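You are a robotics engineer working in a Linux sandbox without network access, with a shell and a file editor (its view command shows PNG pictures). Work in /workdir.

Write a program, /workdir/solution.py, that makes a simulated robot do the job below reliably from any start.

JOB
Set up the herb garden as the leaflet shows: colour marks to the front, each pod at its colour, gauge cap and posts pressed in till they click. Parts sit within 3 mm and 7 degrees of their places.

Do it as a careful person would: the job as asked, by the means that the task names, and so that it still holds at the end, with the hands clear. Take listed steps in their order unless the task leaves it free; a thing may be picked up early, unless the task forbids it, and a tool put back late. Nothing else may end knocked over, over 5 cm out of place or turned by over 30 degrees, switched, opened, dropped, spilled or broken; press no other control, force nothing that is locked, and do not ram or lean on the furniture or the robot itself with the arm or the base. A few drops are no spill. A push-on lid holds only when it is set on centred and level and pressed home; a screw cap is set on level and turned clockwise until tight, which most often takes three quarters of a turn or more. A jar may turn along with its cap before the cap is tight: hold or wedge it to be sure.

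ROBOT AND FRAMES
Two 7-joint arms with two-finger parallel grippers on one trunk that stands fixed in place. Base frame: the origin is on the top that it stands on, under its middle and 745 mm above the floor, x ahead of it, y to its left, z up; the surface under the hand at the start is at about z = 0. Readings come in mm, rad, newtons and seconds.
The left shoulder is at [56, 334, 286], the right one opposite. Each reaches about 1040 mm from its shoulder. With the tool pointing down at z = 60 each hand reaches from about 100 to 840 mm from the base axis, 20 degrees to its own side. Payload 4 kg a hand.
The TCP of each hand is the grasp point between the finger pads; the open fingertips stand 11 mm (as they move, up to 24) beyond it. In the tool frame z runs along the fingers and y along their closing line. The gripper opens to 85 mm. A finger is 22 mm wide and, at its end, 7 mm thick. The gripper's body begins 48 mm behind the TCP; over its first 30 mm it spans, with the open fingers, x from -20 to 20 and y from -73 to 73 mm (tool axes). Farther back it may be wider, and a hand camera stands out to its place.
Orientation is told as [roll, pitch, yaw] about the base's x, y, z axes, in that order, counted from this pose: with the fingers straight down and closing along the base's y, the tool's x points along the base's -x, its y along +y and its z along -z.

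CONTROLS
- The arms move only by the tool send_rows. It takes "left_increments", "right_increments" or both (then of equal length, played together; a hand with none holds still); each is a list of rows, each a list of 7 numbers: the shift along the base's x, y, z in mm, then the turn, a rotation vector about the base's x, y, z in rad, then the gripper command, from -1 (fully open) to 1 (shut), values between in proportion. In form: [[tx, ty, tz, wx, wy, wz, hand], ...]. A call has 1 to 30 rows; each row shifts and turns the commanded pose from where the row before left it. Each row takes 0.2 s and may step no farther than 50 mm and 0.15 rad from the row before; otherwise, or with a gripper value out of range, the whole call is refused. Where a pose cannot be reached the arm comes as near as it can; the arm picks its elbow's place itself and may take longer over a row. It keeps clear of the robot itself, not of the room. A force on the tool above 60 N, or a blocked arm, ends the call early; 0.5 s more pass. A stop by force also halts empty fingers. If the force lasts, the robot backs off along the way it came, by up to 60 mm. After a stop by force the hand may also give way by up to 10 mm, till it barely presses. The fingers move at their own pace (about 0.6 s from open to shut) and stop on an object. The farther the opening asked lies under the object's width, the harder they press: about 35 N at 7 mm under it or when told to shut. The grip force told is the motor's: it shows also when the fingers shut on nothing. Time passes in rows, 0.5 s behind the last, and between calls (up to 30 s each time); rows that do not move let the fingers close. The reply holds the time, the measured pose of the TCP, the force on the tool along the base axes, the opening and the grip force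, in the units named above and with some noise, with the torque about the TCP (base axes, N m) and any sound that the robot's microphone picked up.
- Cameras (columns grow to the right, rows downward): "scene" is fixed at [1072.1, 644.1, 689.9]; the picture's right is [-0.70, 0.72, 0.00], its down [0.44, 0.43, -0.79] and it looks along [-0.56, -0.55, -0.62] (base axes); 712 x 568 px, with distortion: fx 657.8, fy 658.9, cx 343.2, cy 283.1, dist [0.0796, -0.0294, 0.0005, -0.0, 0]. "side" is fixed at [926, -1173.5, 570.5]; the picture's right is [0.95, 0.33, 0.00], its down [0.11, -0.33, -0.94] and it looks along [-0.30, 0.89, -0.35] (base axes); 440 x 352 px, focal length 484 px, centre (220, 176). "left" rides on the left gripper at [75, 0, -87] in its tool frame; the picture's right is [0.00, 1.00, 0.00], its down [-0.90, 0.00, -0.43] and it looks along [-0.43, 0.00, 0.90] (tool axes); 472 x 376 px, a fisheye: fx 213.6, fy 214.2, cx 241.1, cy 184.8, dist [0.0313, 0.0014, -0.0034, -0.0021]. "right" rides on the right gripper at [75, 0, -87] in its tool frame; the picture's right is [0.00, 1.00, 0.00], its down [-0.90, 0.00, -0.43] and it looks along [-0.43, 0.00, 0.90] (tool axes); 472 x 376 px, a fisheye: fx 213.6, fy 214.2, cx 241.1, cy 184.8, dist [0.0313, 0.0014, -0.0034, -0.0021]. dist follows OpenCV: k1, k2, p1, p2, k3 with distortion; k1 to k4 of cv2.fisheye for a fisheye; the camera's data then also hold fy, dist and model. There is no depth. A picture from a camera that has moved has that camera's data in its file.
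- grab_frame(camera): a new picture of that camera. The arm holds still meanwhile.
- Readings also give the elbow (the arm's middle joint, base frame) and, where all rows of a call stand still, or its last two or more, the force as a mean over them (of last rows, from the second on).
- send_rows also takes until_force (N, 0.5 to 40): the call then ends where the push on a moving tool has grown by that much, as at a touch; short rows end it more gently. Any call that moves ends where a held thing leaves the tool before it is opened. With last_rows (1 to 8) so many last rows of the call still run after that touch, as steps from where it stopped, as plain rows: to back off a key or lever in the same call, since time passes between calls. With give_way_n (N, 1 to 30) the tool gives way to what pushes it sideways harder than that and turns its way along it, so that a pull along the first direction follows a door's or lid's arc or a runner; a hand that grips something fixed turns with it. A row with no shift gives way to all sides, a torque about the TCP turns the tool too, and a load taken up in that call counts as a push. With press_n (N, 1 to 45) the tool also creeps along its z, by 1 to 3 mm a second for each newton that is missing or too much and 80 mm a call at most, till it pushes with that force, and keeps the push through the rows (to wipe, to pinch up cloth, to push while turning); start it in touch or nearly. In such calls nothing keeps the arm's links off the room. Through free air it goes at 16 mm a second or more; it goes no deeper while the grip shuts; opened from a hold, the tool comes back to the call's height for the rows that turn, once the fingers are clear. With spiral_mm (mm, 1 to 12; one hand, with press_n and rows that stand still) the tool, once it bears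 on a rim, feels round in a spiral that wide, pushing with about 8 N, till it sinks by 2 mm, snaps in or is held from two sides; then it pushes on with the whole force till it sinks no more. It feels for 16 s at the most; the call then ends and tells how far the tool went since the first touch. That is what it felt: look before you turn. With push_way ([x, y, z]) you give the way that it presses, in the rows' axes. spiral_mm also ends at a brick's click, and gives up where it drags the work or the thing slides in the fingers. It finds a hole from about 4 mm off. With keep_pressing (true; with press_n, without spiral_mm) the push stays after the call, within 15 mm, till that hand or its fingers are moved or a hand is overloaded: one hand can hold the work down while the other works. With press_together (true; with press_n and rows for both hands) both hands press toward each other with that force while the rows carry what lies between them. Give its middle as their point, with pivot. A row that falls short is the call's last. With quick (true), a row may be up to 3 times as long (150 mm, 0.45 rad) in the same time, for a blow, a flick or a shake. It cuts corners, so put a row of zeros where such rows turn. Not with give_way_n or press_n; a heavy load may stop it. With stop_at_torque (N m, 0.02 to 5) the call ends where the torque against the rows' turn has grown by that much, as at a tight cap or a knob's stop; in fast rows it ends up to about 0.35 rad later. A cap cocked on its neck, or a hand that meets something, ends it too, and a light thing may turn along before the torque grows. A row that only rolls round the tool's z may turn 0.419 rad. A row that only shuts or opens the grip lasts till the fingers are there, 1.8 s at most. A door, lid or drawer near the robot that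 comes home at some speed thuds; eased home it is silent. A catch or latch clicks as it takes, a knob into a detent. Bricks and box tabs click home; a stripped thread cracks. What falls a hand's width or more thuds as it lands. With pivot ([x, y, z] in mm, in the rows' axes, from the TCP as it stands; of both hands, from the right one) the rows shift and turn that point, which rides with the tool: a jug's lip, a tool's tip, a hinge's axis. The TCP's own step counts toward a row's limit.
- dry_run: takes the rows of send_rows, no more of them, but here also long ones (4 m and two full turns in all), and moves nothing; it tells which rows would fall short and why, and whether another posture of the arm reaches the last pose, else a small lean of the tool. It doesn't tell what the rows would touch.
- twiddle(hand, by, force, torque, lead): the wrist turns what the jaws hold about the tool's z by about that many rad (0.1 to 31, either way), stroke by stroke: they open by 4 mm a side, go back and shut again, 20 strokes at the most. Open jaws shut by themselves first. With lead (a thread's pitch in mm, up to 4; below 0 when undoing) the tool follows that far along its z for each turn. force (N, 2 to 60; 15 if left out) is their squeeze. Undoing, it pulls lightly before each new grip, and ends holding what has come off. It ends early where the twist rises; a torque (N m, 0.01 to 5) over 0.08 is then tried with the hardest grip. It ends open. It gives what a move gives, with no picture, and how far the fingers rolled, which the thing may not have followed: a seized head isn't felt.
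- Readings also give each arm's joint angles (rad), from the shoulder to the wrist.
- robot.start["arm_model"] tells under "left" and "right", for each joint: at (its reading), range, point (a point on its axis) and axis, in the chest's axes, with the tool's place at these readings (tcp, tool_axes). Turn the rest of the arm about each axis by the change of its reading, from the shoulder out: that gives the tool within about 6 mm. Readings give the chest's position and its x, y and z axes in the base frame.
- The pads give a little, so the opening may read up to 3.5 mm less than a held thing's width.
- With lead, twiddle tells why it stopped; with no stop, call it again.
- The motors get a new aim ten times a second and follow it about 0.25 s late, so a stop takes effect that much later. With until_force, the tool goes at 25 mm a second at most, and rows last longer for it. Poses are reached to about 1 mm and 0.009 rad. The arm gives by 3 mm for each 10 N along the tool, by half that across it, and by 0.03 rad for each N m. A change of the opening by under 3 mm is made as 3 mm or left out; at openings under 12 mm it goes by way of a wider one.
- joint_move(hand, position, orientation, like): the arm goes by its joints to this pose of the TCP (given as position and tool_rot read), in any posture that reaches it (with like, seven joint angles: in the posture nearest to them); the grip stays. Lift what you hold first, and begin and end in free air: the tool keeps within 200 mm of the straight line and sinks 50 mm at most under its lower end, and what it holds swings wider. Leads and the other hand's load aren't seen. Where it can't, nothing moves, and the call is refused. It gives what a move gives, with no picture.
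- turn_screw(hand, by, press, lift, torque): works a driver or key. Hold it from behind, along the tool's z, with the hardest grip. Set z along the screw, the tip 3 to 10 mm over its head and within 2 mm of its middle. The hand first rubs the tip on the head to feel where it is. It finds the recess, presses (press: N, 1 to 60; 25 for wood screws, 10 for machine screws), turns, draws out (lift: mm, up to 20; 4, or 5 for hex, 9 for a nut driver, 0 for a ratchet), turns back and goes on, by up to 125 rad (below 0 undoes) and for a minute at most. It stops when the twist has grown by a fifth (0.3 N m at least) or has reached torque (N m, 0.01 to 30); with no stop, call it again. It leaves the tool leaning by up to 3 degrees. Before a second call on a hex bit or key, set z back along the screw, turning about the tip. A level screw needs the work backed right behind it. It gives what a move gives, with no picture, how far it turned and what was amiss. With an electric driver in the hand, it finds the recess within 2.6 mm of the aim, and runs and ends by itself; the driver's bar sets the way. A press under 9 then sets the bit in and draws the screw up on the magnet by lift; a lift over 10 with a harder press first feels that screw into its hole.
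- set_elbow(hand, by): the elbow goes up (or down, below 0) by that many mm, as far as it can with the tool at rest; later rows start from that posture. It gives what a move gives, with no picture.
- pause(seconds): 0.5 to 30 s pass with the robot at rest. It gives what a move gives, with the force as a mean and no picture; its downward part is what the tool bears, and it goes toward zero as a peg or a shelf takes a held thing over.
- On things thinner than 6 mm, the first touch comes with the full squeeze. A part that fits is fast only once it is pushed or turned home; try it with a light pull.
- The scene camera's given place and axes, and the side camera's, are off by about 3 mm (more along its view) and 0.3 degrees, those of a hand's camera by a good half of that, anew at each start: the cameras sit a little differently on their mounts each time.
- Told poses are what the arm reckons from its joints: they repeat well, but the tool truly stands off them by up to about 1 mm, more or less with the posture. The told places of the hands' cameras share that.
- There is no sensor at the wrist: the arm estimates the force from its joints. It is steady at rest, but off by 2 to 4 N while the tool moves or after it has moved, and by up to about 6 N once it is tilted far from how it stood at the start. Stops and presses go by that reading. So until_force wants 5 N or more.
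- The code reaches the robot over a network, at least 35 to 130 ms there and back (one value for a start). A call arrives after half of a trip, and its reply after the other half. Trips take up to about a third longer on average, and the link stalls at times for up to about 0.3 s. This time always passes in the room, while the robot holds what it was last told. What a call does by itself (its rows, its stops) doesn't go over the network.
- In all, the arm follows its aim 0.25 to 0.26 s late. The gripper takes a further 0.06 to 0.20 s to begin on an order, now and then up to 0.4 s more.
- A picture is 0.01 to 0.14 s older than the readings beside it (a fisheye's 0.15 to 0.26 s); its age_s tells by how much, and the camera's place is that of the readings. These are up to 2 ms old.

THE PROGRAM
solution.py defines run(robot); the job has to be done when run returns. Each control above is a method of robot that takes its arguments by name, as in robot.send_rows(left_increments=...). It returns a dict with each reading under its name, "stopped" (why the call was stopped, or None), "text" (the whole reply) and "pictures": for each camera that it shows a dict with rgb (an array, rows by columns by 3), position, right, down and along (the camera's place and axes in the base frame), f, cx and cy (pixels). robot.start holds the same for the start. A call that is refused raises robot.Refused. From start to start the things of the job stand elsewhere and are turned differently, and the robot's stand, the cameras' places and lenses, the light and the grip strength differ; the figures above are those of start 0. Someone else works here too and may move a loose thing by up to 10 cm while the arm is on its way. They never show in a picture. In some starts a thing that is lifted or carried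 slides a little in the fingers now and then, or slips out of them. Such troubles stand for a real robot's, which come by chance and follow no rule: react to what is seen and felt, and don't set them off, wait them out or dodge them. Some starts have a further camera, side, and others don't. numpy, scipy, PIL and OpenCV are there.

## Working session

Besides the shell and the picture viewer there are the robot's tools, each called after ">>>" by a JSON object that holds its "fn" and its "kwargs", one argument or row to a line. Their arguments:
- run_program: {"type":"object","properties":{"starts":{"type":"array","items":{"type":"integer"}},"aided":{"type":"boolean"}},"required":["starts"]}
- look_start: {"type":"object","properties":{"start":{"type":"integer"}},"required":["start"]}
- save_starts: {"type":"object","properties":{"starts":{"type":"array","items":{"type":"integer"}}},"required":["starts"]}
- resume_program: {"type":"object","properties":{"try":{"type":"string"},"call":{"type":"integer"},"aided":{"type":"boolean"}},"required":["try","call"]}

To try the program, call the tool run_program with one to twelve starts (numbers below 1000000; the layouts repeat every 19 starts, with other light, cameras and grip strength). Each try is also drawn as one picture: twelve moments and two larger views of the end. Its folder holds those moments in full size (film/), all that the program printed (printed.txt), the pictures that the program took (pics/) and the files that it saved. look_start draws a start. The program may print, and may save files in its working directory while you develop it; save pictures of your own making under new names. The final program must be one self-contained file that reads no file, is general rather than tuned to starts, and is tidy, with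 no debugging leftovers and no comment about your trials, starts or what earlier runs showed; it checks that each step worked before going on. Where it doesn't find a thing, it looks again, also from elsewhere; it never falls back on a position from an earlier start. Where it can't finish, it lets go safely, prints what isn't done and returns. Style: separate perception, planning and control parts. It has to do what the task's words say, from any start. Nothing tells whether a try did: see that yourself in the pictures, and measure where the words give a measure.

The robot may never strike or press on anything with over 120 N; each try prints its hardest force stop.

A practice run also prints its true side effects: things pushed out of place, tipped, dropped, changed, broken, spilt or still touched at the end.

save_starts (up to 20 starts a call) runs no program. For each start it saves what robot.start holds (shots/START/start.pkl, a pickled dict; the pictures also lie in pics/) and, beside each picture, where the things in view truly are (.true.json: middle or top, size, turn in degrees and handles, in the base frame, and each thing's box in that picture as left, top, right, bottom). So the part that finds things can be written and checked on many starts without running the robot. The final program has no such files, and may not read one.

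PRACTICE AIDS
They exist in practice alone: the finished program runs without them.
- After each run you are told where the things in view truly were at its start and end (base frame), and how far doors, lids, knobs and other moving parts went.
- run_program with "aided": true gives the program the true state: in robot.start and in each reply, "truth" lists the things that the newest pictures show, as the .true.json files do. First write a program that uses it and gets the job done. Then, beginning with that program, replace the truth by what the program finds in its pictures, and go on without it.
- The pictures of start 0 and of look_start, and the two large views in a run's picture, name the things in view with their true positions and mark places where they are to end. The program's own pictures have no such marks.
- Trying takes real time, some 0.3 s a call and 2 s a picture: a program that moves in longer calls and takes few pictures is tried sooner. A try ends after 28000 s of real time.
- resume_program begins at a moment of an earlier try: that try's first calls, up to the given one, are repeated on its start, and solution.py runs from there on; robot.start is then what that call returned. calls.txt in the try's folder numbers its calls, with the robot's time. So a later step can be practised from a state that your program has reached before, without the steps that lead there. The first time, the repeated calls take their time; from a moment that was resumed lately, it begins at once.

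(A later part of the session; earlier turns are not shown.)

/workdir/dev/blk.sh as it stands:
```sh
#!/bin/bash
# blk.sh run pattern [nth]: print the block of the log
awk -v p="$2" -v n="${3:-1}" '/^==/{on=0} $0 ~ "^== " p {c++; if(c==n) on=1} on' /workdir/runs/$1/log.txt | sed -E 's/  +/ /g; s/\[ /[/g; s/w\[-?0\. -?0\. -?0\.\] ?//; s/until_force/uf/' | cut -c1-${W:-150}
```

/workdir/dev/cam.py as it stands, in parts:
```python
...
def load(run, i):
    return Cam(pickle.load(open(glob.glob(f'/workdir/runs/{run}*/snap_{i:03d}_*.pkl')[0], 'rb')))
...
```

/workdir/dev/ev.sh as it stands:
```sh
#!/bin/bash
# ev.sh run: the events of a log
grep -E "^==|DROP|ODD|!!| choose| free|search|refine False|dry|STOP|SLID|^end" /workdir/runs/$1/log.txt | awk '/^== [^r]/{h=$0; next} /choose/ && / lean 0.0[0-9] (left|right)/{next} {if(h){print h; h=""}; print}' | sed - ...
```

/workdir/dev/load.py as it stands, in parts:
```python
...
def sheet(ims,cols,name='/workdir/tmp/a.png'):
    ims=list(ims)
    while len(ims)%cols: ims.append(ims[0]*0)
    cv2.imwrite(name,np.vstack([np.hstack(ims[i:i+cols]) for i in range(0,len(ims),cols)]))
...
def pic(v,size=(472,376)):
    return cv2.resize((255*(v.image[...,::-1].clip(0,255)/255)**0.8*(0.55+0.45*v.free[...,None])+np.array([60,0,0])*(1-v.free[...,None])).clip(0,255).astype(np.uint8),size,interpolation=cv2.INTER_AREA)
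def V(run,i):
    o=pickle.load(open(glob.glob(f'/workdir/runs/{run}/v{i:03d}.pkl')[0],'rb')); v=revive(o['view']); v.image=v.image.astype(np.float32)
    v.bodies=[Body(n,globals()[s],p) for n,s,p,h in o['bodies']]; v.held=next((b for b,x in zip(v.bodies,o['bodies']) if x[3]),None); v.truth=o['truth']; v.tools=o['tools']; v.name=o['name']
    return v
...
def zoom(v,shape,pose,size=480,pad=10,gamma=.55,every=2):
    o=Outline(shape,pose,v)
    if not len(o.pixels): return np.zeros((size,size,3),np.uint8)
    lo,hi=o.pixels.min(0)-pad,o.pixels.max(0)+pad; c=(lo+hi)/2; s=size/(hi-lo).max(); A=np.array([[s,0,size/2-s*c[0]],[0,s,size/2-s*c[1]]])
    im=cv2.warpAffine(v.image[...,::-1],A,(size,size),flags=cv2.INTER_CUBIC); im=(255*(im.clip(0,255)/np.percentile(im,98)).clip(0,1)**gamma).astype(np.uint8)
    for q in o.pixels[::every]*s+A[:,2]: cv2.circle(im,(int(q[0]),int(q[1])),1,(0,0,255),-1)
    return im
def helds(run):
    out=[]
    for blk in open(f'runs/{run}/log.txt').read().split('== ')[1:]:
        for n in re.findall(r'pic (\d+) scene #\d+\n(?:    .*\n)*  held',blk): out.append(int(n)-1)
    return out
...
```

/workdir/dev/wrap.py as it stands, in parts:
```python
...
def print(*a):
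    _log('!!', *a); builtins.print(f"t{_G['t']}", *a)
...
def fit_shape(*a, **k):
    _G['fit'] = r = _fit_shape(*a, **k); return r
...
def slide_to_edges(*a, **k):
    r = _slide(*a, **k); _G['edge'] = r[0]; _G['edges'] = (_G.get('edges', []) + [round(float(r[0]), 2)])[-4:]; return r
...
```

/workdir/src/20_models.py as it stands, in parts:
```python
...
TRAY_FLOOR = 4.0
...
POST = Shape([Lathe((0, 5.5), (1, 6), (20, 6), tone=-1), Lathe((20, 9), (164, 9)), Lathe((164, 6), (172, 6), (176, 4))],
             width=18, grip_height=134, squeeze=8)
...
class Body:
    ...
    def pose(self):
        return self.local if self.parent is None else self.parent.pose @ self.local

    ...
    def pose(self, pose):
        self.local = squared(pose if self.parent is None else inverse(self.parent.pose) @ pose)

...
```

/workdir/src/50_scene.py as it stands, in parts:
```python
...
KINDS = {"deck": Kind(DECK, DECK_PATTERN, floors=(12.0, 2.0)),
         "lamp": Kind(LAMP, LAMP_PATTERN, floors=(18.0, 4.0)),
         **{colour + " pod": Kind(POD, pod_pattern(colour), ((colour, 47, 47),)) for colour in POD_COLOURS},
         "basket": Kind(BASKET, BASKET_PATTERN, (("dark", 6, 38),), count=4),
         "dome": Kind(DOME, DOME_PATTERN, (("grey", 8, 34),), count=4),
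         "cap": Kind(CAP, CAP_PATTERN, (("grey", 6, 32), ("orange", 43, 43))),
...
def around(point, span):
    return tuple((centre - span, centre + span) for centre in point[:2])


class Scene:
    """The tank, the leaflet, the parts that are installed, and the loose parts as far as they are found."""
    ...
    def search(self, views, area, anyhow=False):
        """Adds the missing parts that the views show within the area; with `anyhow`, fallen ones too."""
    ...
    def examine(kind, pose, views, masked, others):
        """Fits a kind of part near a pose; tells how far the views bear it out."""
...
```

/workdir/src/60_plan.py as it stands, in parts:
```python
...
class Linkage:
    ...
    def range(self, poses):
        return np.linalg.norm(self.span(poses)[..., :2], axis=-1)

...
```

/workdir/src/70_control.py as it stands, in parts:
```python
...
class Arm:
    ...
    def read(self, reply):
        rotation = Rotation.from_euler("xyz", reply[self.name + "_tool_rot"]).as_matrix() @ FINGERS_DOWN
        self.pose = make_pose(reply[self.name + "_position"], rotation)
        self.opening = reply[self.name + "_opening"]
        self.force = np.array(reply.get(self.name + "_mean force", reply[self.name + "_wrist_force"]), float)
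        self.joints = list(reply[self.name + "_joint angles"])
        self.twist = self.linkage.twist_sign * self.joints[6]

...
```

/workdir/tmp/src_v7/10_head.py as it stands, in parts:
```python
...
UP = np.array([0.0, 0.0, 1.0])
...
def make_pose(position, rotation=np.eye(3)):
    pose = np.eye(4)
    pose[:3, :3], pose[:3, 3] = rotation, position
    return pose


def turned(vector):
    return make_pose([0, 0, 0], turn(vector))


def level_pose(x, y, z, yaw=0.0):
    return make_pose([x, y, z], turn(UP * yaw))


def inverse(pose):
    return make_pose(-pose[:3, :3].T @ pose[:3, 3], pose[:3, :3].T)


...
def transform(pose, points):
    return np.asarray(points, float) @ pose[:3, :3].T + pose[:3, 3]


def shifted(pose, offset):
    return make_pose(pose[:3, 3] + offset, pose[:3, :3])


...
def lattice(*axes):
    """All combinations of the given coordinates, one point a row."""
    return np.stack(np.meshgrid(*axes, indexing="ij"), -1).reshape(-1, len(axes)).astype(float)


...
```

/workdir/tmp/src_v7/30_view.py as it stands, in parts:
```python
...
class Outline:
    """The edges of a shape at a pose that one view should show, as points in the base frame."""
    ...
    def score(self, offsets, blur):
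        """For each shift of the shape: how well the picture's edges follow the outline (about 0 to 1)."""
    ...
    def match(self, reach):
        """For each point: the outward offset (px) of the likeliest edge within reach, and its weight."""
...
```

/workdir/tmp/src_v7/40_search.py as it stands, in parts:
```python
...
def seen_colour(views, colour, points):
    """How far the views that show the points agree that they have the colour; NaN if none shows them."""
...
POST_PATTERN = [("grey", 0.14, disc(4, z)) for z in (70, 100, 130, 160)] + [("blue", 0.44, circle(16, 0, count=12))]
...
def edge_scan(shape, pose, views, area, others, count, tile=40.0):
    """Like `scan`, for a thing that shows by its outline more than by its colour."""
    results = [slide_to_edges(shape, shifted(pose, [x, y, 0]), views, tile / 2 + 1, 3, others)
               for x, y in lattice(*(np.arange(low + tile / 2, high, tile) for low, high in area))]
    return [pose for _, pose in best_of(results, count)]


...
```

```bash
cd /workdir && grep -h -A0 "^  held" runs/01[5-9]_*/log.txt runs/02*/log.txt | wc -l; for r in runs/01[4-9]_* runs/02*; do awk -v r=${r#runs/} '/^==/{h=$2" "$3} /^  held/{print r, h, $0}' $r/log.txt; done > tmp/helds.txt; python3 - <<'E'
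import re,collections,numpy as np
d=collections.defaultdict(list)
for l in open('/workdir/tmp/helds.txt'):
    m=re.match(r'(\S+) (\S+) (\S+)\s+held (\S+) moved \[(.*?)\] \[(.*?)\]',l)
    k=m[2] if m[3]!='pod' else 'pod'
    mv=np.array(m[5].split(),float); rt=np.array(m[6].split(),float)
    d[k].append((float(m[4]),np.linalg.norm(mv),np.linalg.norm(rt),m[1],mv,rt))
for k,v in d.items():
    s=np.array([x[0] for x in v if x[1]<2.5]); print(k,len(v),'stay score pct',np.percentile(s,[0,2,10,50,90]).round(2),'moved:',sum(x[1]>=2.5 for x in v))
for k in ('post','lamp'):
  for x in d[k]:
    if x[1]>=2.5 or x[0]<0.45: print(k,x[3],x[0],x[4],x[5])
E
```

```text
1907
deck 98 stay score pct [0.48 0.53 0.61 0.85 0.93] moved: 3
float 72 stay score pct [0.15 0.16 0.2  0.6  0.73] moved: 4
cap 48 stay score pct [0.39 0.47 0.54 0.66 0.82] moved: 0
basket 188 stay score pct [0.38 0.44 0.59 0.73 0.81] moved: 5
pod 169 stay score pct [0.48 0.59 0.69 0.83 0.89] moved: 7
dome 188 stay score pct [0.35 0.44 0.48 0.63 0.76] moved: 25
post 116 stay score pct [0.29 0.31 0.39 0.64 0.73] moved: 26
lamp 78 stay score pct [0.41 0.45 0.52 0.64 0.71] moved: 3
post 015_start6 0.42 [16.9 -0.  -4.7] [ 3. 88.  0.]
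post 016_start36 0.56 [0.1 0.5 2.8] [ 0.  0. -0.]
post 016_start37 0.59 [-0.1  0.3  3.1] [0. 2. 0.]
post 016_start44 0.39 [ 0.   0.3 -0. ] [ 0.  0. -0.]
post 017_start7 0.54 [ 0.1 -0.4 -3.4] [ 0.  1. -0.]
post 017_start7 0.36 [-11.1   0.6  -2.7] [  1. -82.  -0.]
post 017_start7 0.38 [-13.7   0.1  -0.8] [  0. -93.   0.]
post 017_start7 0.35 [-0.  -0.1  0. ] [-0. -0. -0.]
post 017_start7 0.37 [-13.   -0.   -3.7] [  0. -93.   0.]
post 017_start7 0.37 [-3.9 -0.1 -3.6] [  0. -38.  -0.]
post 017_start7 0.36 [13.6  0.5 -2.9] [ 0. 88. -0.]
post 017_start7 0.46 [ 1.  -0.2 11.7] [-1.  1.  0.]
post 017_start7 0.41 [14.1 -0.1 -6.8] [  0. 129.   0.]
post 017_start7 0.41 [-6.8 -0.2  1.1] [  0. -37.   0.]
post 017_start7 0.47 [-6.   0.9 -1.9] [ -1. -42.   0.]
post 017_start7 0.36 [-35.9  -0.2  -8.8] [   0. -256.   -0.]
post 017_start7 0.4 [ 0.  -0.4 -0. ] [0. 0. 0.]
post 017_start7 0.5 [12.9  0.3  5.4] [ 1. 88.  0.]
post 017_start7 0.35 [-0.   0.2  0. ] [ 0. -0.  0.]
post 017_start7 0.34 [20.7  0.3 -5.2] [ 0. 86.  0.]
post 017_start7 0.36 [-0.1 -0.   0. ] [ 0. -0.  0.]
post 017_start7 0.27 [-32.5  -0.4 -12. ] [  -1. -175.   -0.]
post 017_start7 0.32 [ 0.  -0.5 -0.1] [-0.  1. -0.]
post 017_start7 0.29 [ 0.1 -0.4 -0. ] [-0.  1. -0.]
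post 019_start47 0.42 [10.5 -1.2 13.8] [ 2. 40.  0.]
post 019_start47 0.53 [-6.1 -0.7 -1.1] [  2. -37.  -0.]
post 019_start47 0.33 [ 0.   0.1 -0. ] [ 0.  0. -0.]
post 019_start47 0.37 [ 0.1 -0.2 -0. ] [ 0.  0. -0.]
post 019_start47 0.44 [ 0.1  0.4 -0. ] [-0.  0.  0.]
post 019_start47 0.36 [-0.7 -0.6 -1. ] [  0. -78.  -0.]
post 019_start49 0.54 [ 0.8  0.6 -4. ] [-1. -0. -0.]
post 019_start50 0.65 [ 0.5 -0.7 -3.7] [ 1. -2.  0.]
post 019_start54 0.51 [ 0.9 -0.5 -3.4] [0. 1. 0.]
post 021_start59 0.67 [ 0.3 -0.5 -2.7] [1. 1. 0.]
post 021_start61 0.29 [-0.  -0.1 -0. ] [-0. -0. -0.]
post 021_start61 0.41 [12.5 -0.8 -2.5] [ 1. 82.  0.]
post 021_start61 0.47 [ 4.9 -0.9 -1.6] [ 2. 35.  0.]
post 021_start72 0.66 [ 0.  -0.3 -3.4] [ 4.  0. -0.]
lamp 016_start43 0.43 [-0.   0.5 -0.1] [ 0. -1.  1.]
lamp 019_start50 0.45 [-2.3 -0.6  0.8] [-0.  2.  3.]
lamp 021_start68 0.44 [-2.3  0.4  1.6] [-0. 13.  2.]
lamp 021_start75 0.41 [-0.   0.4  0.3] [-0. -2.  4.]
lamp 021_start75 0.49 [-3.  -0.1  0.4] [-0. -0.  0.]
```

```bash
cd /workdir && cat > tmp/t31.py <<'E'
exec(open('dev/load.py').read())
from scipy.optimize import minimize
def rel(tool,P,P0):
    L=inverse(tool)@P; L0=inverse(tool)@P0
    ax=L[:3,2]; top=transform(L,UP*176); ft=L[:3,3]
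    return f"foot {ft.round(1)} top {top.round(1)} axis {ax.round(3)} | before foot {L0[:3,3].round(1)} top {transform(L0,UP*176).round(1)}"
ims=[]
for n in (112,114):
    vs=[V('021_start61',n),V('021_start61',n+1)]
    tool=vs[0].tools['left'][0]; P0=vs[0].held.pose
    best=[]
    pads=make_pose(transform(tool,UP*14),tool[:3,:3])
    slides=lattice(np.arange(-12,13),np.arange(-2,3),np.arange(-20,30))@tool[:3,:3].T
    for ty in np.arange(-.2,.21,.025):
      for tx in (-.06,-.03,0,.03,.06):
        P=pads@turned([tx,ty,0])@inverse(pads)@P0
        os_=[Outline(POST,P,v,spacing=2) for v in vs]
        sc=np.mean([o.score(slides,0.6)/max(len(o.points),20) for o in os_],0)
        best.append((sc.max(),tx,ty,shifted(P,slides[sc.argmax()])))
    best.sort(key=lambda b:-b[0])
    for b in best[:4]:
        f=fit_shape(POST,b[3],vs,(2,2,2,.02,.02,1e-6),(),pads,(2.5,1.5,1.5))
        print(n,round(b[0],2),b[1],round(b[2],3),round(f.support,2),round(f.weakest,2),rel(tool,f.pose,P0))
    f=fit_shape(POST,best[0][3],vs,(2,2,2,.02,.02,1e-6),(),pads,(2.5,1.5,1.5))
    ims+=[zoom(v,POST,f.pose,size=480,pad=25) for v in vs]
sheet(ims,2)
E
python3 tmp/t31.py
```

```text
112 0.35 0.06 0.075 0.72 0.65 foot [ 13.2  -8.9 176.5] top [1.2 1.8 1.3] axis [-0.07  0.06 -1.  ] | before foot [ -0.5  -0.  158.3] top [ -0.2  -0.  -17.7]
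112 0.35 0.06 0.05 0.63 0.54 foot [ 12.4  -8.8 174.4] top [ 2.8  1.9 -1. ] axis [-0.06  0.06 -1.  ] | before foot [ -0.5  -0.  158.3] top [ -0.2  -0.  -17.7]
112 0.35 0.06 0.1 0.8 0.66 foot [ 14.2  -8.5 175.6] top [-1.4  0.6  0.6] axis [-0.09  0.05 -0.99] | before foot [ -0.5  -0.  158.3] top [ -0.2  -0.  -17.7]
112 0.32 0.03 0.075 0.78 0.7 foot [ 13.5  -8.  173.5] top [ 0.2  0.4 -1.7] axis [-0.08  0.05 -1.  ] | before foot [ -0.5  -0.  158.3] top [ -0.2  -0.  -17.7]
114 0.34 0 0.075 0.82 0.77 foot [ 10.1  -1.3 140. ] top [ -2.3   0.1 -35.6] axis [-0.07  0.01 -1.  ] | before foot [ -0.6  -0.1 158.3] top [ -0.2  -0.1 -17.7]
114 0.32 0 0.05 0.74 0.68 foot [  9.2  -1.3 140. ] top [  1.   -0.1 -35.8] axis [-0.05  0.01 -1.  ] | before foot [ -0.6  -0.1 158.3] top [ -0.2  -0.1 -17.7]
114 0.32 0 0.1 0.79 0.74 foot [ 10.3  -1.4 140.8] top [ -3.4   0.  -34.7] axis [-0.08  0.01 -1.  ] | before foot [ -0.6  -0.1 158.3] top [ -0.2  -0.1 -17.7]
114 0.31 0.03 0.075 0.73 0.68 foot [  9.8  -2.3 142.2] top [ -1.8   1.7 -33.4] axis [-0.07  0.02 -1.  ] | before foot [ -0.6  -0.1 158.3] top [ -0.2  -0.1 -17.7]
```

View /workdir/tmp/a.png

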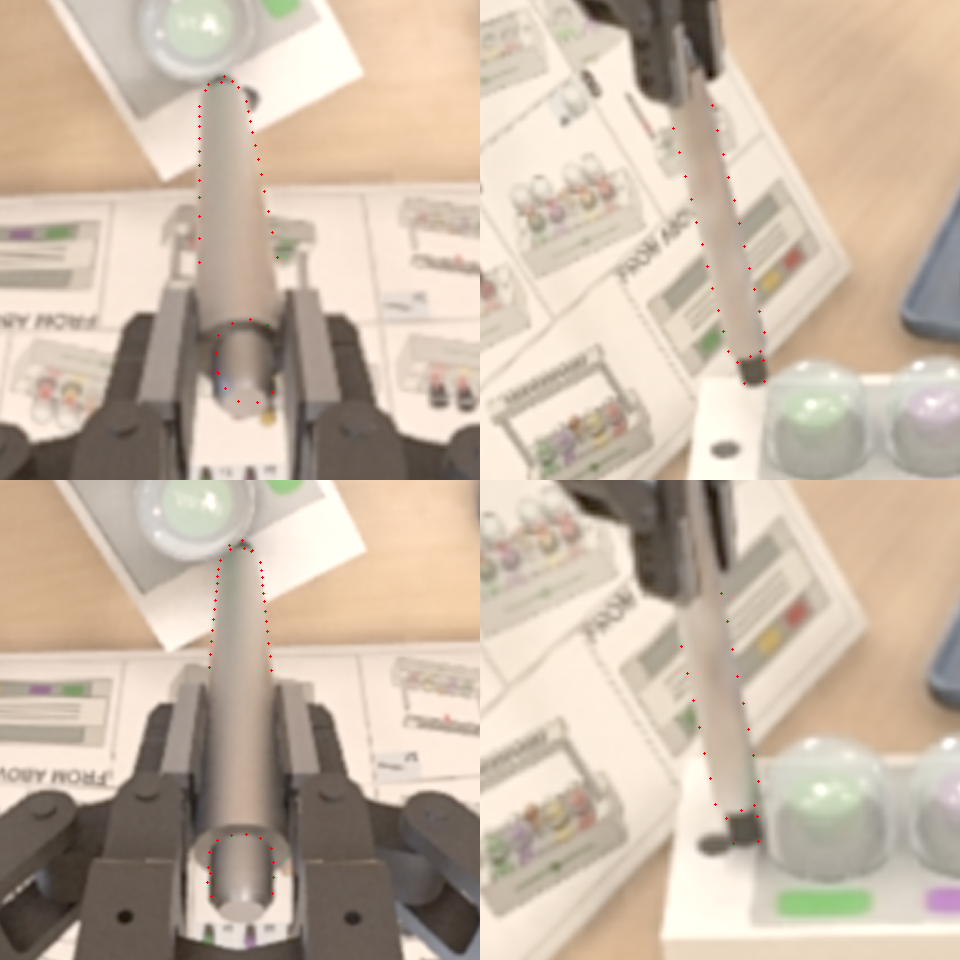

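```bash
cd /workdir && W=150 dev/ev.sh 021_start61 | sed -n 1,80p; for r in 019_start54 019_start57 021_start68; do echo $r; W=130 dev/ev.sh $r | head -12; done
```

```text
 search, missing then ['green pod', 'purple pod', 'yellow pod', 'red pod', 'basket', 'dome', 'float', 'post']
 search, missing then []
== deck 0 t68.0
 ODD tank [518, 63, 35] yaw 24.0 tilt 0 true - belief [-0. -9. -0.]
 ODD deck [517, 62, 74] yaw 24.0 tilt 0 true - belief [-1. -10. -0.]
== yellow pod 47.0 t322.1
== red pod 104.0 t342.5
== dome 104.0 t429.3
 ODD basket [557, 76, 61] yaw 87.0 tilt 0 true - belief [-4. -6. 0.]
 ODD dome [557, 77, 92] yaw 87.0 tilt 0 true - belief [-4. -5. -0.]
 ODD basket [610, 98, 61] yaw 83.0 tilt 0 true - belief [-3. -7. 0.]
 ODD red pod [609, 99, 68] yaw 84.0 tilt 0 true - belief [-4. -6. -0.]
 ODD dome [610, 98, 92] yaw 58.0 tilt 0 true - belief [-3. -7. -0.]
== post -148.5 t471.0
 search, missing then ['post']
== post 148.5 t559.0
 refine False post edge 0.27 [386.5 423.7 4. ] yaw -0.00 tilt [1. 1.]
!! Setback: the post is not where it was.
== recover t568.4
     11  search, missing then ['post']
 search garden, missing then ['post']
== post 148.5 t760.9
      2  choose 0
!! Setback: no post is to be seen.
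== recover t760.9
     10  search, missing then ['post']
 search, missing then []
== post 148.5 t943.6
== review t982.7
== lamp 0 t988.5
 ODD lamp [521, 56, 187] yaw -155.0 tilt 16 true - belief [6. -3. -38.]
!! Not sure: the post is not plainly seen at its place.
end t1019.1 joints [0.89 0.94 0.75 2.16 0.38 1.72 2.72] [0.97 0.94 1.13 1.96 0.58 1.69 2.36]
019_start54
 search, missing then ['green pod', 'purple pod', 'yellow pod', 'red pod', 'basket', 'dome', 'float', 'post']
 search, missing then []
== deck 0 t55.7
 #54 t98.7 r n3 d[0. 0. 0.] w[0. 0. 0.] {'press_n': 10, 'spiral_mm': 4} -> [365.9, -377.4, 98.5] F[1.1 0. 6.2] o25.8/24.8 STOP sto
 ODD tank [368, -375, 35] yaw 136.0 tilt 0 true - belief [-3. 6. -0.]
      2  true held - belief, tool axes [0.3 0.1 -0.7] tilt 5 vs 2.1 SLID
 #68 t120.0 r n3 d[0. 0. 0.] w[0. 0. 0.] {'press_n': 10, 'spiral_mm': 4} -> [369.9, -377.5, 98.5] F[0.3 -0. 5.6] o25.8/24.7 STOP s
!! Setback: the deck does not go in.
== recover t131.4
== deck 0 t136.1
 #100 t173.7 r n3 d[0. 0. 0.] w[0. 0. 0.] {'press_n': 10, 'spiral_mm': 4} -> [364.1, -376.6, 93.6] F[0.2 -0. 5.2] o25.8/24.5 STOP 
== yellow pod 47.0 t378.4
019_start57
 search, missing then ['green pod', 'purple pod', 'yellow pod', 'red pod', 'basket', 'dome', 'float', 'post']
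 search, missing then []
== deck 0 t64.0
      2  true held - belief, tool axes [0. -0.1 0.5] tilt 5 vs 0.4 SLID
== yellow pod 47.0 t310.9
== red pod 104.0 t333.6
== post 148.5 t481.4
 refine False post edge 0.27 [385.9 412.8 4. ] yaw 0.00 tilt [-1. -0.]
!! Setback: the post is not where it was.
== recover t487.1
 search, missing then []
== post 148.5 t500.6
021_start68
 search, missing then ['green pod', 'purple pod', 'yellow pod', 'red pod', 'basket', 'dome', 'float', 'post']
 search, missing then []
== deck 0 t61.5
      2  true held - belief, tool axes [-0.9 0.6 8.5] tilt 0 vs 0.1 SLID
 #61 t93.1 r n3 d[0. 0. 0.] w[0. 0. 0.] {'press_n': 10, 'spiral_mm': 4} -> [518.1, -15.3, 102.5] F[-1.6 1.3 5.9] o26.0/28.7 STOP s
== yellow pod 47.0 t281.5
== red pod 104.0 t301.7
== post -148.5 t410.2
 refine False post edge 0.26 [386.8 402.1 4. ] yaw 0.00 tilt [-1. 0.]
!! Setback: the post is not where it was.
== recover t416.9
 search, missing then []
```

```bash
cd /workdir && cat src/40_search.py
```

```text
# ---------------------------------------------------------------------------
# Perception: colours, and the search for things
# ---------------------------------------------------------------------------

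# log(red / green) and log(blue / green), counted from those of the wooden top
HUES = {"green": (-0.75, -0.35), "red": (0.70, 0.19), "purple": (0.18, 0.80), "yellow": (-0.06, -0.69),
        "orange": (0.40, -0.58), "glossy orange": (0.27, -0.14), "blue": (-0.35, 0.50), "pale": (-0.23, 0.29),
        "grey": (-0.23, 0.29)}
POD_COLOURS = ("green", "purple", "yellow", "red")
WORK_AREA = ((-100.0, 900.0), (-860.0, 860.0))


def ramp(value, low, high):
    return np.clip((value - low) / (high - low), 0, 1)


def wood_colour(view, middle):
    """The colour of the wooden top in this camera, taken round a point on it."""
    spots = lattice(np.arange(-300, 300, 10), np.arange(-300, 300, 10), (0,)) + [*middle[:2], 0]
    pixels = view.project(spots)
    colours = view.at(view.log_colours(), pixels[view.shows(pixels)])
    colours = colours[(colours[:, 1] - colours[:, 2] > 0.45) & (colours[:, 0] > 3.5)]
    return np.median(colours, axis=0) if len(colours) > 20 else np.float32([4.7, 0.29, -0.4])


def likeness(view, colour):
    """Per pixel, from 0 to 1: how much it looks like the named colour."""
    def compute():
        relative = view.log_colours() - view.wood
        light, hue = relative[..., 0], relative[..., 1:]
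        if colour == "dark":
            return ramp(light, -0.7, -1.2) * ramp(hue[..., 1], 0.55, 0.4)
        if colour == "wood":
            return ramp(np.linalg.norm(hue, axis=2), 0.25, 0.15) * ramp(light, -1.0, -0.7)
        aim = np.array(HUES[colour])
        share = hue @ aim / (aim @ aim)
        aside = np.linalg.norm(hue - share[..., None] * aim, axis=2)
        if colour == "pale":
            return ramp(share, 0.35, 0.65) * ramp(share, 1.55, 1.3) * ramp(aside, 0.2, 0.1) * ramp(light, -0.6, -0.2)
        if colour == "blue":
            return ramp(share, 0.7, 0.85) * ramp(aside, 0.2, 0.1) * ramp(light, -1.6, -1.1)
        if colour == "grey":
            return ramp(share, 0.15, 0.4) * ramp(share, 1.6, 1.3) * ramp(aside, 0.2, 0.1) * ramp(light, -1.4, -1.0)
        if colour == "glossy orange":
            return ramp(share, 0.4, 0.7) * ramp(aside, 0.2, 0.1) * ramp(light, -0.45, -0.25)
        plain = ramp(share, 0.3, 0.65) * ramp(aside, 0.3, 0.15) * ramp(light, -1.5, -1.0)
        return np.maximum(plain, likeness(view, "glossy orange")) if colour == "orange" else plain
    return view.cached(colour, lambda: compute().astype(np.float32))


def seen_colour(views, colour, points):
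    """How far the views that show the points agree that they have the colour; NaN if none shows them."""
    total, seen = np.zeros(points.shape[:-1]), np.zeros(points.shape[:-1])
    least = np.ones(points.shape[:-1])
    for view in views:
        pixels = view.project(points)
        shown, value = view.shows(pixels), view.at(likeness(view, colour), pixels)
        total += value * shown
        seen += shown
        least = np.where(shown, np.minimum(least, value), least)
    return np.where(seen > 0, (total / np.maximum(seen, 1) + least) / 2, np.nan)


def colour_share(views, colour, points, others):
    """How much the points have the colour, over the views in which the other bodies leave them free; NaN if none do."""
    values = []
    for view in views:
        pixels = view.project(points)
        shown = view.shows(pixels)
        for other in others:
            shown[shown] = ~other.hides(points[shown], view.eye)
        values += list(view.at(likeness(view, colour), pixels[shown]))
    return np.mean(values) if values else np.nan


def slab(length, width, z, x=0.0, y=0.0):
    return lattice(np.linspace(-length, length, int(length / 8) + 2) / 2 + x,
                   np.linspace(-width, width, int(width / 8) + 2) / 2 + y, (z,))


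def rim(length, width, z):
    points = slab(length, width, z)
    return points[(np.abs(points[:, 0]) > length / 2 - 1) | (np.abs(points[:, 1]) > width / 2 - 1)]


def disc(radius, z):
    return np.vstack([circle(radius, z, count=10), circle(radius / 2, z, count=5)])


def leaflet_pattern():
    rows = [(z, z * np.tan(LEAFLET_LEAN)) for z in (15, 90, 165, 240)]
    pattern = [("pale", 0.25, slab(410, 0, z, 0, y)) for z, y in rows]
    pattern += [("pale", -0.15, lattice((-245, -230, 230, 245), (y,), (z,))) for z, y in rows]
    return pattern + [("pale", -0.4, slab(410, 0, 0, 0, -16)), ("pale", -0.3, slab(410, 0, 290, 0, 151))]


def pod_pattern(colour):
    return [(colour, 1, disc(10, 54)), (colour, -1, circle(24, 54, count=12))]


# A pattern lists level sets of points of a standing thing that should (weight
# above 0) or should not (below 0) have a colour.
TANK_PATTERN = [("pale", 0.6, rim(316, 100, 70)), ("pale", 0.4, slab(316, 100, 30)), ("pale", -0.8, rim(354, 136, 70))]
DECK_PATTERN = ([("pale", 0.6, slab(250, 16, 8, 0, 34)), ("pale", -0.3, rim(285, 121, 8)),
                 ("pale", -0.4, np.vstack([disc(10, 8) + [x, 0, 0] for x in HOLE_XS]))]
                + [(colour, 0.6, np.vstack([slab(24, 6, 8, x, MARK_Y) for x in HOLE_XS])) for colour in POD_COLOURS])
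LAMP_PATTERN = [("pale", 1, slab(310, 32, 20)), ("pale", -0.9, rim(350, 76, 20))]
FLOAT_PATTERN = [("orange", 0.5, disc(5, 90)), ("orange", 0.5, disc(5, 77)), ("orange", -1, circle(17, 90, count=12))]
CAP_PATTERN = [("orange", 1, disc(11, 45)), ("orange", -1, circle(26, 45, count=12))]
BASKET_PATTERN = [("dark", 0.6, disc(16, 43)), ("dark", 0.4, disc(10, 12)), ("dark", -0.7, circle(30, 43, count=12))]
DOME_PATTERN = [("pale", 0.6, disc(16, 32)), ("pale", 0.4, disc(16, 12)), ("pale", -0.7, circle(33, 28, count=12))]
POST_PATTERN = [("grey", 0.14, disc(4, z)) for z in (70, 100, 130, 160)] + [("blue", 0.44, circle(16, 0, count=12))]
BASKET_RIM_IN_DOME = circle(19.5, 13, count=16)


def fallen_pattern(shape, bands, lean):
    """The pattern of a round part that rests at a lean. `bands` are its colours, each between two heights."""
    rest, steps, pattern = shape.resting(lean), np.arange(-108, 109, 6), []
    for colour, low, high in bands:
        inside = transform(rest, np.vstack([disc(shape.width / 4, z) for z in np.linspace(low, high, int(high - low) // 9 + 1)]))
        inside[:, 2] = inside[:, 2].mean()
        level = lattice(steps, steps, inside[:1, 2])
        outside = level[np.abs(shape.distance(transform(inverse(rest), level)) - 12) < 3]
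        pattern += [(colour, 1 / len(bands), inside), (colour, -0.7 / len(bands), outside)]
    return pattern


def pattern_score(views, pattern, pose):
    scores = [seen_colour(views, colour, transform(pose, points)) for colour, _, points in pattern]
    return sum(weight * np.nansum(score) / max(np.isfinite(score).sum(), 1)
               for (_, weight, _), score in zip(pattern, scores))


def scan(views, pattern, floor, area=WORK_AREA, turning=False, count=6, cell=4.0):
    """The poses, standing at the height `floor`, where the pattern suits the pictures best."""
    xs, ys = np.arange(*area[0], cell), np.arange(*area[1], cell)
    layers = []
    for colour, _, points in pattern:
        spots = lattice(xs, ys, (floor + points[0, 2],)).reshape(len(xs), len(ys), 3)
        layers.append(np.nan_to_num(seen_colour(views, colour, spots)).astype(np.float32))
    half = int(max(np.hypot(*points[:, :2].T).max() for _, _, points in pattern) / cell) + 1
    best, best_yaw = np.full(layers[0].shape, -np.inf), np.zeros(layers[0].shape)
    for yaw in np.radians(np.arange(0, 360, 4)) if turning else [0.0]:
        score = 0
        for layer, (_, weight, points) in zip(layers, pattern):
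            kernel = np.zeros((2 * half + 1,) * 2, np.float32)
            index = np.rint(points @ turn(UP * yaw).T / cell).astype(int) + half
            np.add.at(kernel, (index[:, 0], index[:, 1]), weight / len(points))
            score = score + cv2.filter2D(layer, -1, kernel, borderType=cv2.BORDER_CONSTANT)
        best_yaw[score > best] = yaw
        best = np.maximum(best, score)
    best = best + 1e-3 * ndimage.gaussian_filter(best, 2)
    peaks = np.argwhere((best == ndimage.maximum_filter(best, int(36 / cell) | 1)) & (best > 0.1))
    peaks = peaks[np.argsort(-best[tuple(peaks.T)])[:count]]
    return [(best[i, j], level_pose(xs[i], ys[j], floor, best_yaw[i, j])) for i, j in peaks]


def slide_to_edges(shape, pose, views, span, step, others=()):
    """Tries level shifts within `span`; gives the edge score on which the views agree best, and its pose."""
    steps = np.arange(-span, span + step / 2, step)
    offsets, scores = lattice(steps, steps, (0,)), []
    for view in views:
        per_mm = view.focal[0] / np.linalg.norm(view.eye - pose[:3, 3])
        outline = Outline(shape, pose, view, others, spacing=max(2.0, shape.radius * per_mm / 14))
        if outline.share > 0.3:
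            scores.append(outline.score(offsets, 0.6 if step * per_mm < 2 else 1.3) / len(outline.points))
    if not scores:
        return np.nan, pose
    score = (2 * np.mean(scores, 0) + np.min(scores, 0)) / 3
    best = np.argmax(score - 1e-5 * np.linalg.norm(offsets, axis=1))
    return score[best], shifted(pose, offsets[best])


def edge_scan(shape, pose, views, area, others, count, tile=40.0):
    """Like `scan`, for a thing that shows by its outline more than by its colour."""
    results = [slide_to_edges(shape, shifted(pose, [x, y, 0]), views, tile / 2 + 1, 3, others)
               for x, y in lattice(*(np.arange(low + tile / 2, high, tile) for low, high in area))]
    return [pose for _, pose in best_of(results, count)]


def best_of(results, count):
    return sorted((result for result in results if result[0] > 0.1), key=lambda result: -result[0])[:count]


def colour_spots(views, colour, area, top, count=3, cell=5.0):
    """The points, up to the height `top`, where the views agree best that they show the colour."""
    axes = [np.arange(*span, cell) for span in (*area, (0, top))]
    points = lattice(*axes)
    score = np.nan_to_num(seen_colour(views, colour, points)).reshape([len(axis) for axis in axes])
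    score = ndimage.gaussian_filter(score, 1.2)
    peaks = np.flatnonzero((score == ndimage.maximum_filter(score, 9)) & (score > 0.05))
    return points[peaks[np.argsort(-score.flat[peaks])[:count]]]


def scan_for_fallen_deck(views, area, others):
    """Poses of a deck that lies face up at any height and slope, found from two of its marks."""
    spots, results = np.vstack([colour_spots(views, colour, area, 130) for colour in POD_COLOURS]), []
    for (first, last), (first_x, last_x) in product(permutations(spots, 2), combinations(HOLE_XS, 2)):
        if abs(np.linalg.norm(last - first) - (last_x - first_x)) < 12:
            along = unit(last - first)
            across = unit(np.cross(UP, along))
            line = make_pose((first + last) / 2, np.c_[along, across, np.cross(along, across)])
            for roll in np.linspace(-1.5, 1.5, 21):
                pose = line @ turned([roll, 0, 0]) @ level_pose(-(first_x + last_x) / 2, -MARK_Y, -DECK_THICKNESS)
                if DECK.floor(pose) > -15:
                    results.append((pattern_score(views, DECK_PATTERN, pose), pose))
    results = [slide_to_edges(DECK, shifted(pose, UP * rise), views, 6, 2, others)
               for _, pose in best_of(results, 40) for rise in (-4, 4)]
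    return [pose for _, pose in best_of(results, 4)]


def scan_for_fallen(shape, bands, views, masked, area, others, floor=TRAY_FLOOR / 2):
    """Poses of a round part that lies on its side or stands on its head."""
    poses = []
    for lean, headings in ((shape.lying, np.arange(0, 2 * np.pi, np.pi / 12)), (np.pi, [0.0])):
        for colour, place in scan(masked, fallen_pattern(shape, bands, lean), floor, area, lean < np.pi, 3):
            results = [slide_to_edges(shape, place @ turned(UP * heading) @ shape.resting(lean), views, 12, 2, others)
                       for heading in headings if colour > 0.3]
            poses += [pose for _, pose in best_of(results, 3)]
    return poses
```

```bash
cd /workdir && for r in 021_start61 019_start57 021_start68 019_start54; do grep -B2 "refine False post" runs/$r/log.txt | grep -E "pic|refine" | cut -c1-100; done; cat > tmp/t32.py <<'E'
exec(open('dev/load.py').read())
ims=[]
for r in ('021_start61','019_start57','021_start68','019_start54'):
    s=open(f'runs/{r}/log.txt').read()
    m=re.search(r'pic (\d+) \w+ #\d+\n(?:    .*\n)*  refine False post',s)
    if not m: continue
    n=int(m[1]); v=V(r,n)
    p=min([b for b in v.bodies if b.name=='post'],key=lambda b:np.linalg.norm(b.middle-v.eye))
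    ims+=[cv2.resize(pic(v),(502,400)),zoom(v,POST,p.pose,size=400,pad=25)]
    others=[b for b in v.bodies if b is not p]
    sg=Scene.examine(KINDS['post'],p.pose,[v],[v],others); print(r,n,round(sg.colour,2),round(sg.edges,2),[np.nanmean(seen_colour([v],c,transform(sg.pose,pts))).round(2) for c,_,pts in POST_PATTERN], (v.eye-p.middle).round())
cv2.imwrite('tmp/a.png',np.vstack([np.hstack(ims[i:i+2]) for i in range(0,min(len(ims),6),2)]))
E
python3 tmp/t32.py
```

```text
  pic 129 left #422
  refine False post edge 0.27 [386.5 423.7   4. ] yaw -0.00 tilt [1. 1.]
  pic 114 left #378
  refine False post edge 0.27 [385.9 412.8   4. ] yaw 0.00 tilt [-1. -0.]
  pic 109 left #355
  refine False post edge 0.26 [386.8 402.1   4. ] yaw 0.00 tilt [-1.  0.]
  pic 130 left #437
  refine False post edge 0.29 [574.3  28.7   4. ] yaw -0.00 tilt [1. 2.]
021_start61 129 0.44 0.27 [np.float64(0.0), np.float64(0.0), np.float64(0.0), np.float64(0.0), np.float64(1.0)] [  1.   8. 231.]
019_start57 114 0.58 0.25 [np.float64(0.0), np.float64(0.0), np.float64(0.01), np.float64(1.0), np.float64(1.0)] [ 50. -53. 217.]
021_start68 109 0.6 0.18 [np.float64(0.0), np.float64(0.0), np.float64(0.11), np.float64(1.0), np.float64(1.0)] [ 45. -27. 231.]
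019_start54 130 0.65 0.29 [np.float64(0.0), np.float64(0.0), np.float64(0.53), np.float64(1.0), np.float64(1.0)] [ 13. -50. 230.]
```

View /workdir/tmp/a.png

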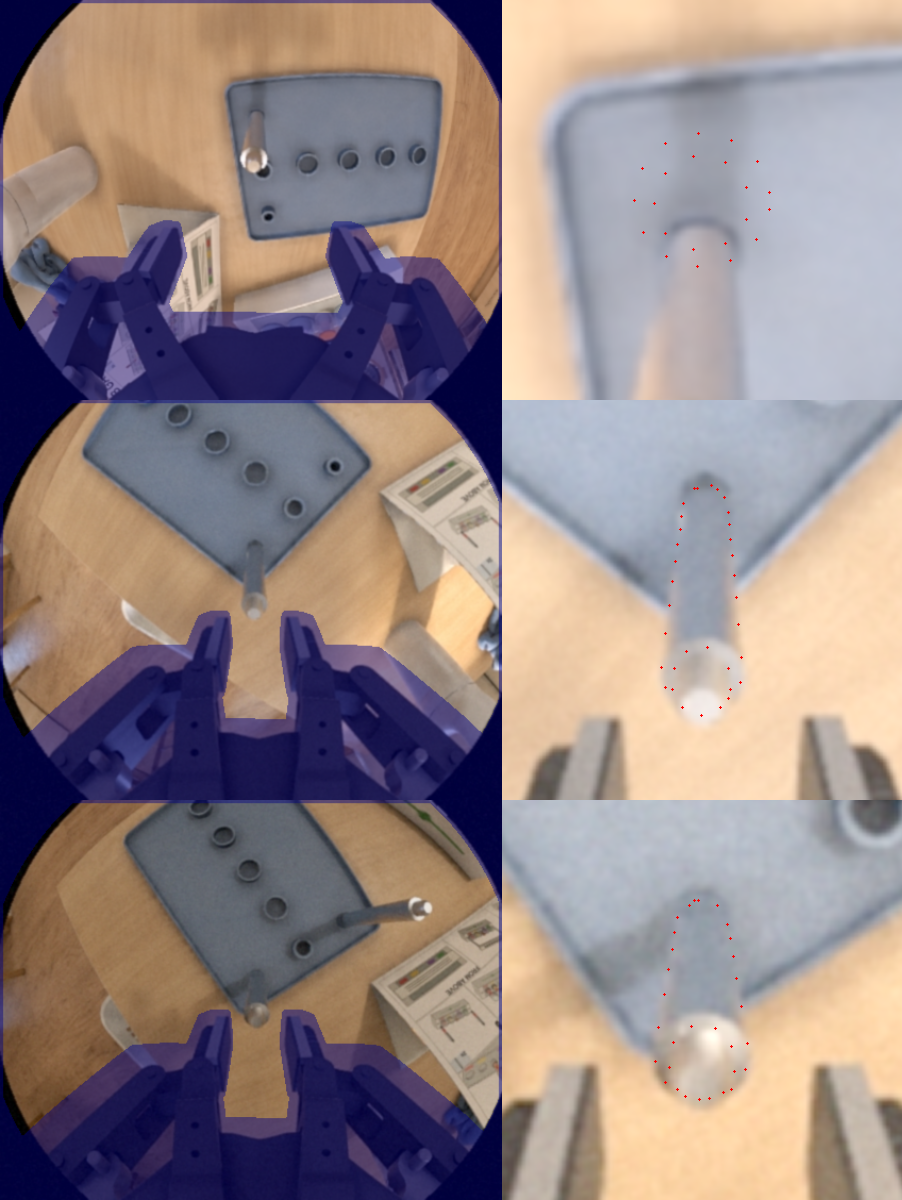

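```bash
cd /workdir && grep -E "^   post|refine \w+ post|choose.*post" runs/021_start61/log.txt | cut -c1-120; cat > tmp/t33.py <<'E'
exec(open('dev/load.py').read())
r='021_start61'
s=open(f'runs/{r}/log.txt').read()
blk=s.split('== recover')[1]
ns=[int(x) for x in re.findall(r'pic (\d+)',blk.split('search,')[0])]
print(ns)
ims=[]
vs=[V(r,n) for n in ns[2:]]
others=[b for b in vs[0].bodies]
sc=edge_scan(POST,level_pose(0,0,TRAY_FLOOR),vs,around([386,423],120),others,6)
for p in sc:
    sg=Scene.examine(KINDS['post'],p,vs,vs,others); print(p[:3,3],sg.pose[:3,3].round(1),round(sg.colour,2),round(sg.edges,2),sg.belief)
P=level_pose(387,397,4)
for v in vs: ims.append(zoom(v,POST,sc[0],size=380,pad=45))
sheet(ims,3)
E
python3 tmp/t33.py
```

```text
   post [386.5 423.7   4. ] yaw -0.00 tilt [1. 1.]
   post [397.2 274.3   4. ] yaw 0.00 tilt [ 1. -0.]
 choose 292 post [397. 274.  92.] lean 0.00 left pitch 0.0 cost 0.1 to [378.   2.  52.] lean 0.00
  refine True post edge 0.55 [397.6 273.    4. ] yaw -0.00 tilt [0. 2.]
  refine True post edge 0.34 [397.6 273.3   4. ] yaw 0.00 tilt [-0. -0.]
 choose 122 post [387. 424.  92.] lean 0.00 left pitch 0.0 cost 0.9 to [652. 117.  52.] lean 0.00
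  refine False post edge 0.27 [386.5 423.7   4. ] yaw -0.00 tilt [1. 1.]
 choose 125 post [385. 390.  92.] lean 0.00 left pitch 0.0 cost 0.9 to [652. 118.  52.] lean 0.00
  refine True post edge 0.56 [385.1 387.5   4. ] yaw -0.00 tilt [-1. -3.]
  refine True post edge 0.27 [385.1 387.4   4. ] yaw 0.00 tilt [-1. -2.]
[130, 131, 132, 133, 134, 135, 136]
[385. 388.   4.] [385.3 389.8   4. ] 0.67 0.2 0.0
[384. 391.   4.] [385.  389.3   4. ] 0.67 0.2 0.0
[388. 384.   4.] [385.  389.9   4. ] 0.66 0.2 0.0
[387. 384.   4.] [385.3 389.8   4. ] 0.67 0.2 0.0
```

View /workdir/tmp/a.png

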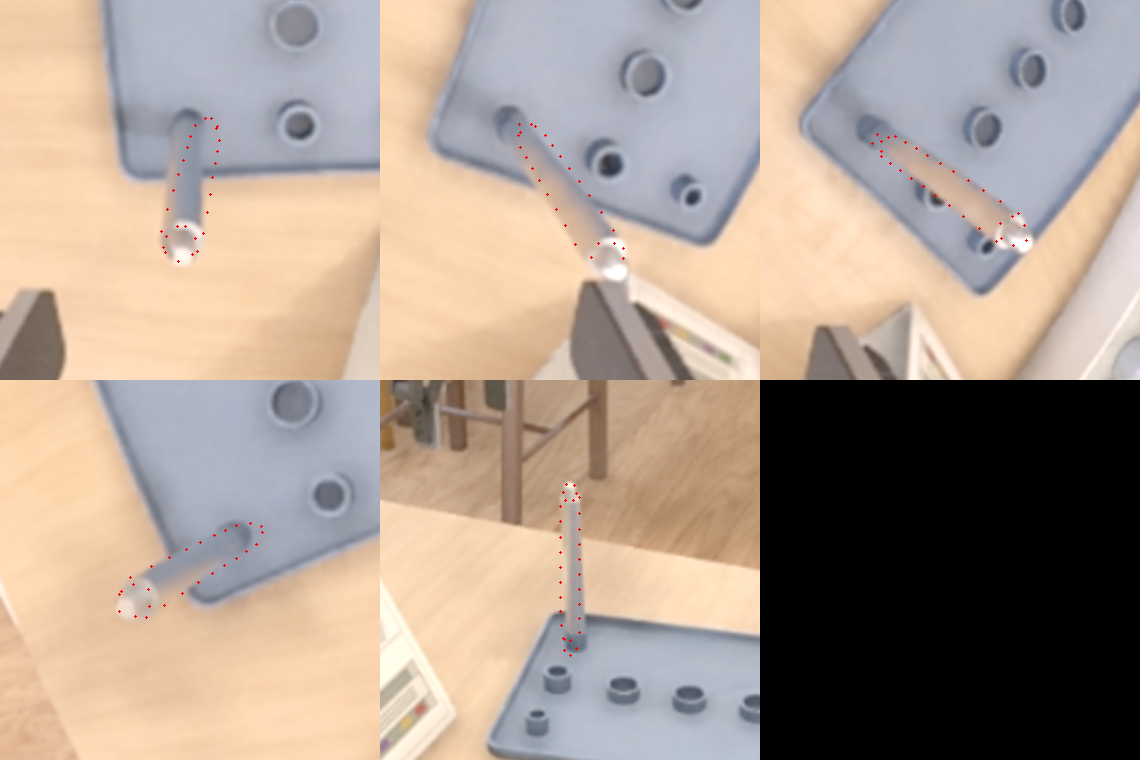

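```bash
cd /workdir && cat > tmp/t34.py <<'E'
exec(open('dev/load.py').read())
r='021_start61'
s=open(f'runs/{r}/log.txt').read()
ns=[int(x) for x in re.findall(r'pic (\d+) scene',s)]
P=level_pose(386.5,423.7,4)
prev=None
for n in ns:
    if n>137: break
    v=V(r,n); e=slide_to_edges(POST,P,[v],1,1)[0]; print(n,round(e,2),end=' | ')
ims=[zoom(V(r,n),POST,P,size=300,pad=45) for n in (ns[2],113,115,120,123,128)]
sheet(ims,3)
E
python3 tmp/t34.py; echo; W=170 dev/blk.sh 021_start61 post 1 | tail -22
```

```text
4 nan | 11 0.38 | 16 0.39 | 20 nan | 22 nan | 24 nan | 28 nan | 30 nan | 34 nan | 39 0.4 | 41 0.39 | 45 nan | 47 nan | 51 nan | 53 nan | 57 0.41 | 59 0.41 | 63 0.36 | 65 0.44 | 69 0.37 | 71 nan | 75 nan | 77 nan | 81 0.41 | 83 0.42 | 87 0.44 | 89 0.44 | 93 nan | 95 nan | 99 nan | 101 nan | 105 0.42 | 107 0.41 | 109 0.41 | 113 0.04 | 115 0.02 | 120 0.04 | 123 0.03 | 128 0.02 | 131 nan | 136 0.01 | 
 garden True 0.86/0.83/439 [515.1 59.6 0.1] yaw 23.04 tilt [-0. -0.]
 seated False post colour None edge [0.14, 0.05] 0.37/0.32/118 [-150.4 0.9 51.5] yaw -60.00 tilt [11. -5.]
 #400 t543.8 l n8 d[-52.2 -25.7 -2.5] w[0. 0. -822.] -> [325.5, -24.0, 273.1] F[0.3 0.4 -1.7] o85.2/0.1 
 pic 121 left #401
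 #403 t545.7 l n5 d[52.5 104.8 0. ] w[-0. -0. 260.] -> [378.9, 80.5, 273.7] F[-1.9 -1.4 -2.1] o85.2/0.1 
 pic 122 left #404
 pic 123 scene #405
 garden True 0.89/0.87/991 [514.9 58.9 0.1] yaw 23.07 tilt [-0. -0.]
 seated False post colour None edge [0.11, 0.13, 0.02] 0.35/0.30/190 [-148.1 1.5 51.9] yaw -60.00 tilt [-2. -9.]
 #406 t549.3 l n10 d[55.3 330.1 93.7] w[-0. -0. 876.] -> [433.5, 411.4, 367.2] F[-1.6 -1.2 -0.4] o85.2/0.1 
 #408 t552.4 r n11 d[4.8 376.4 -83.9] w[-0. 0. 874.] -> [439.0, -34.0, 282.3] F[0.3 -0.8 0.1] o85.2/0.0 
 pic 124 right #409
 #411 t554.5 r n6 d[-99.3 93.6 0. ] w[-0. -0. 284.] -> [340.1, 59.6, 282.6] F[0. -0.2 -0.1] o85.2/0.1 
 pic 125 right #412
 #414 t556.6 r n6 d[-133.9 -84. 40. ] w[-0. -0. 180.] -> [206.1, -25.0, 322.2] F[-0.3 0. 0.7] o85.2/0.0 
 pic 126 right #415
 #417 t559.0 r n7 d[151.4 -151.6 -40. ] w[0. 0. -643.] -> [358.0, -176.6, 282.4] F[-1. 0.1 1. ] o85.2/0.0 
 pic 127 right #418
 pic 128 scene #419
 refine True lamp edge 0.78 [535.1 -217.6 19. ] yaw 174.35 tilt [-0. 5.]
 search, missing then ['post']
 saved state 16 at call 419
```

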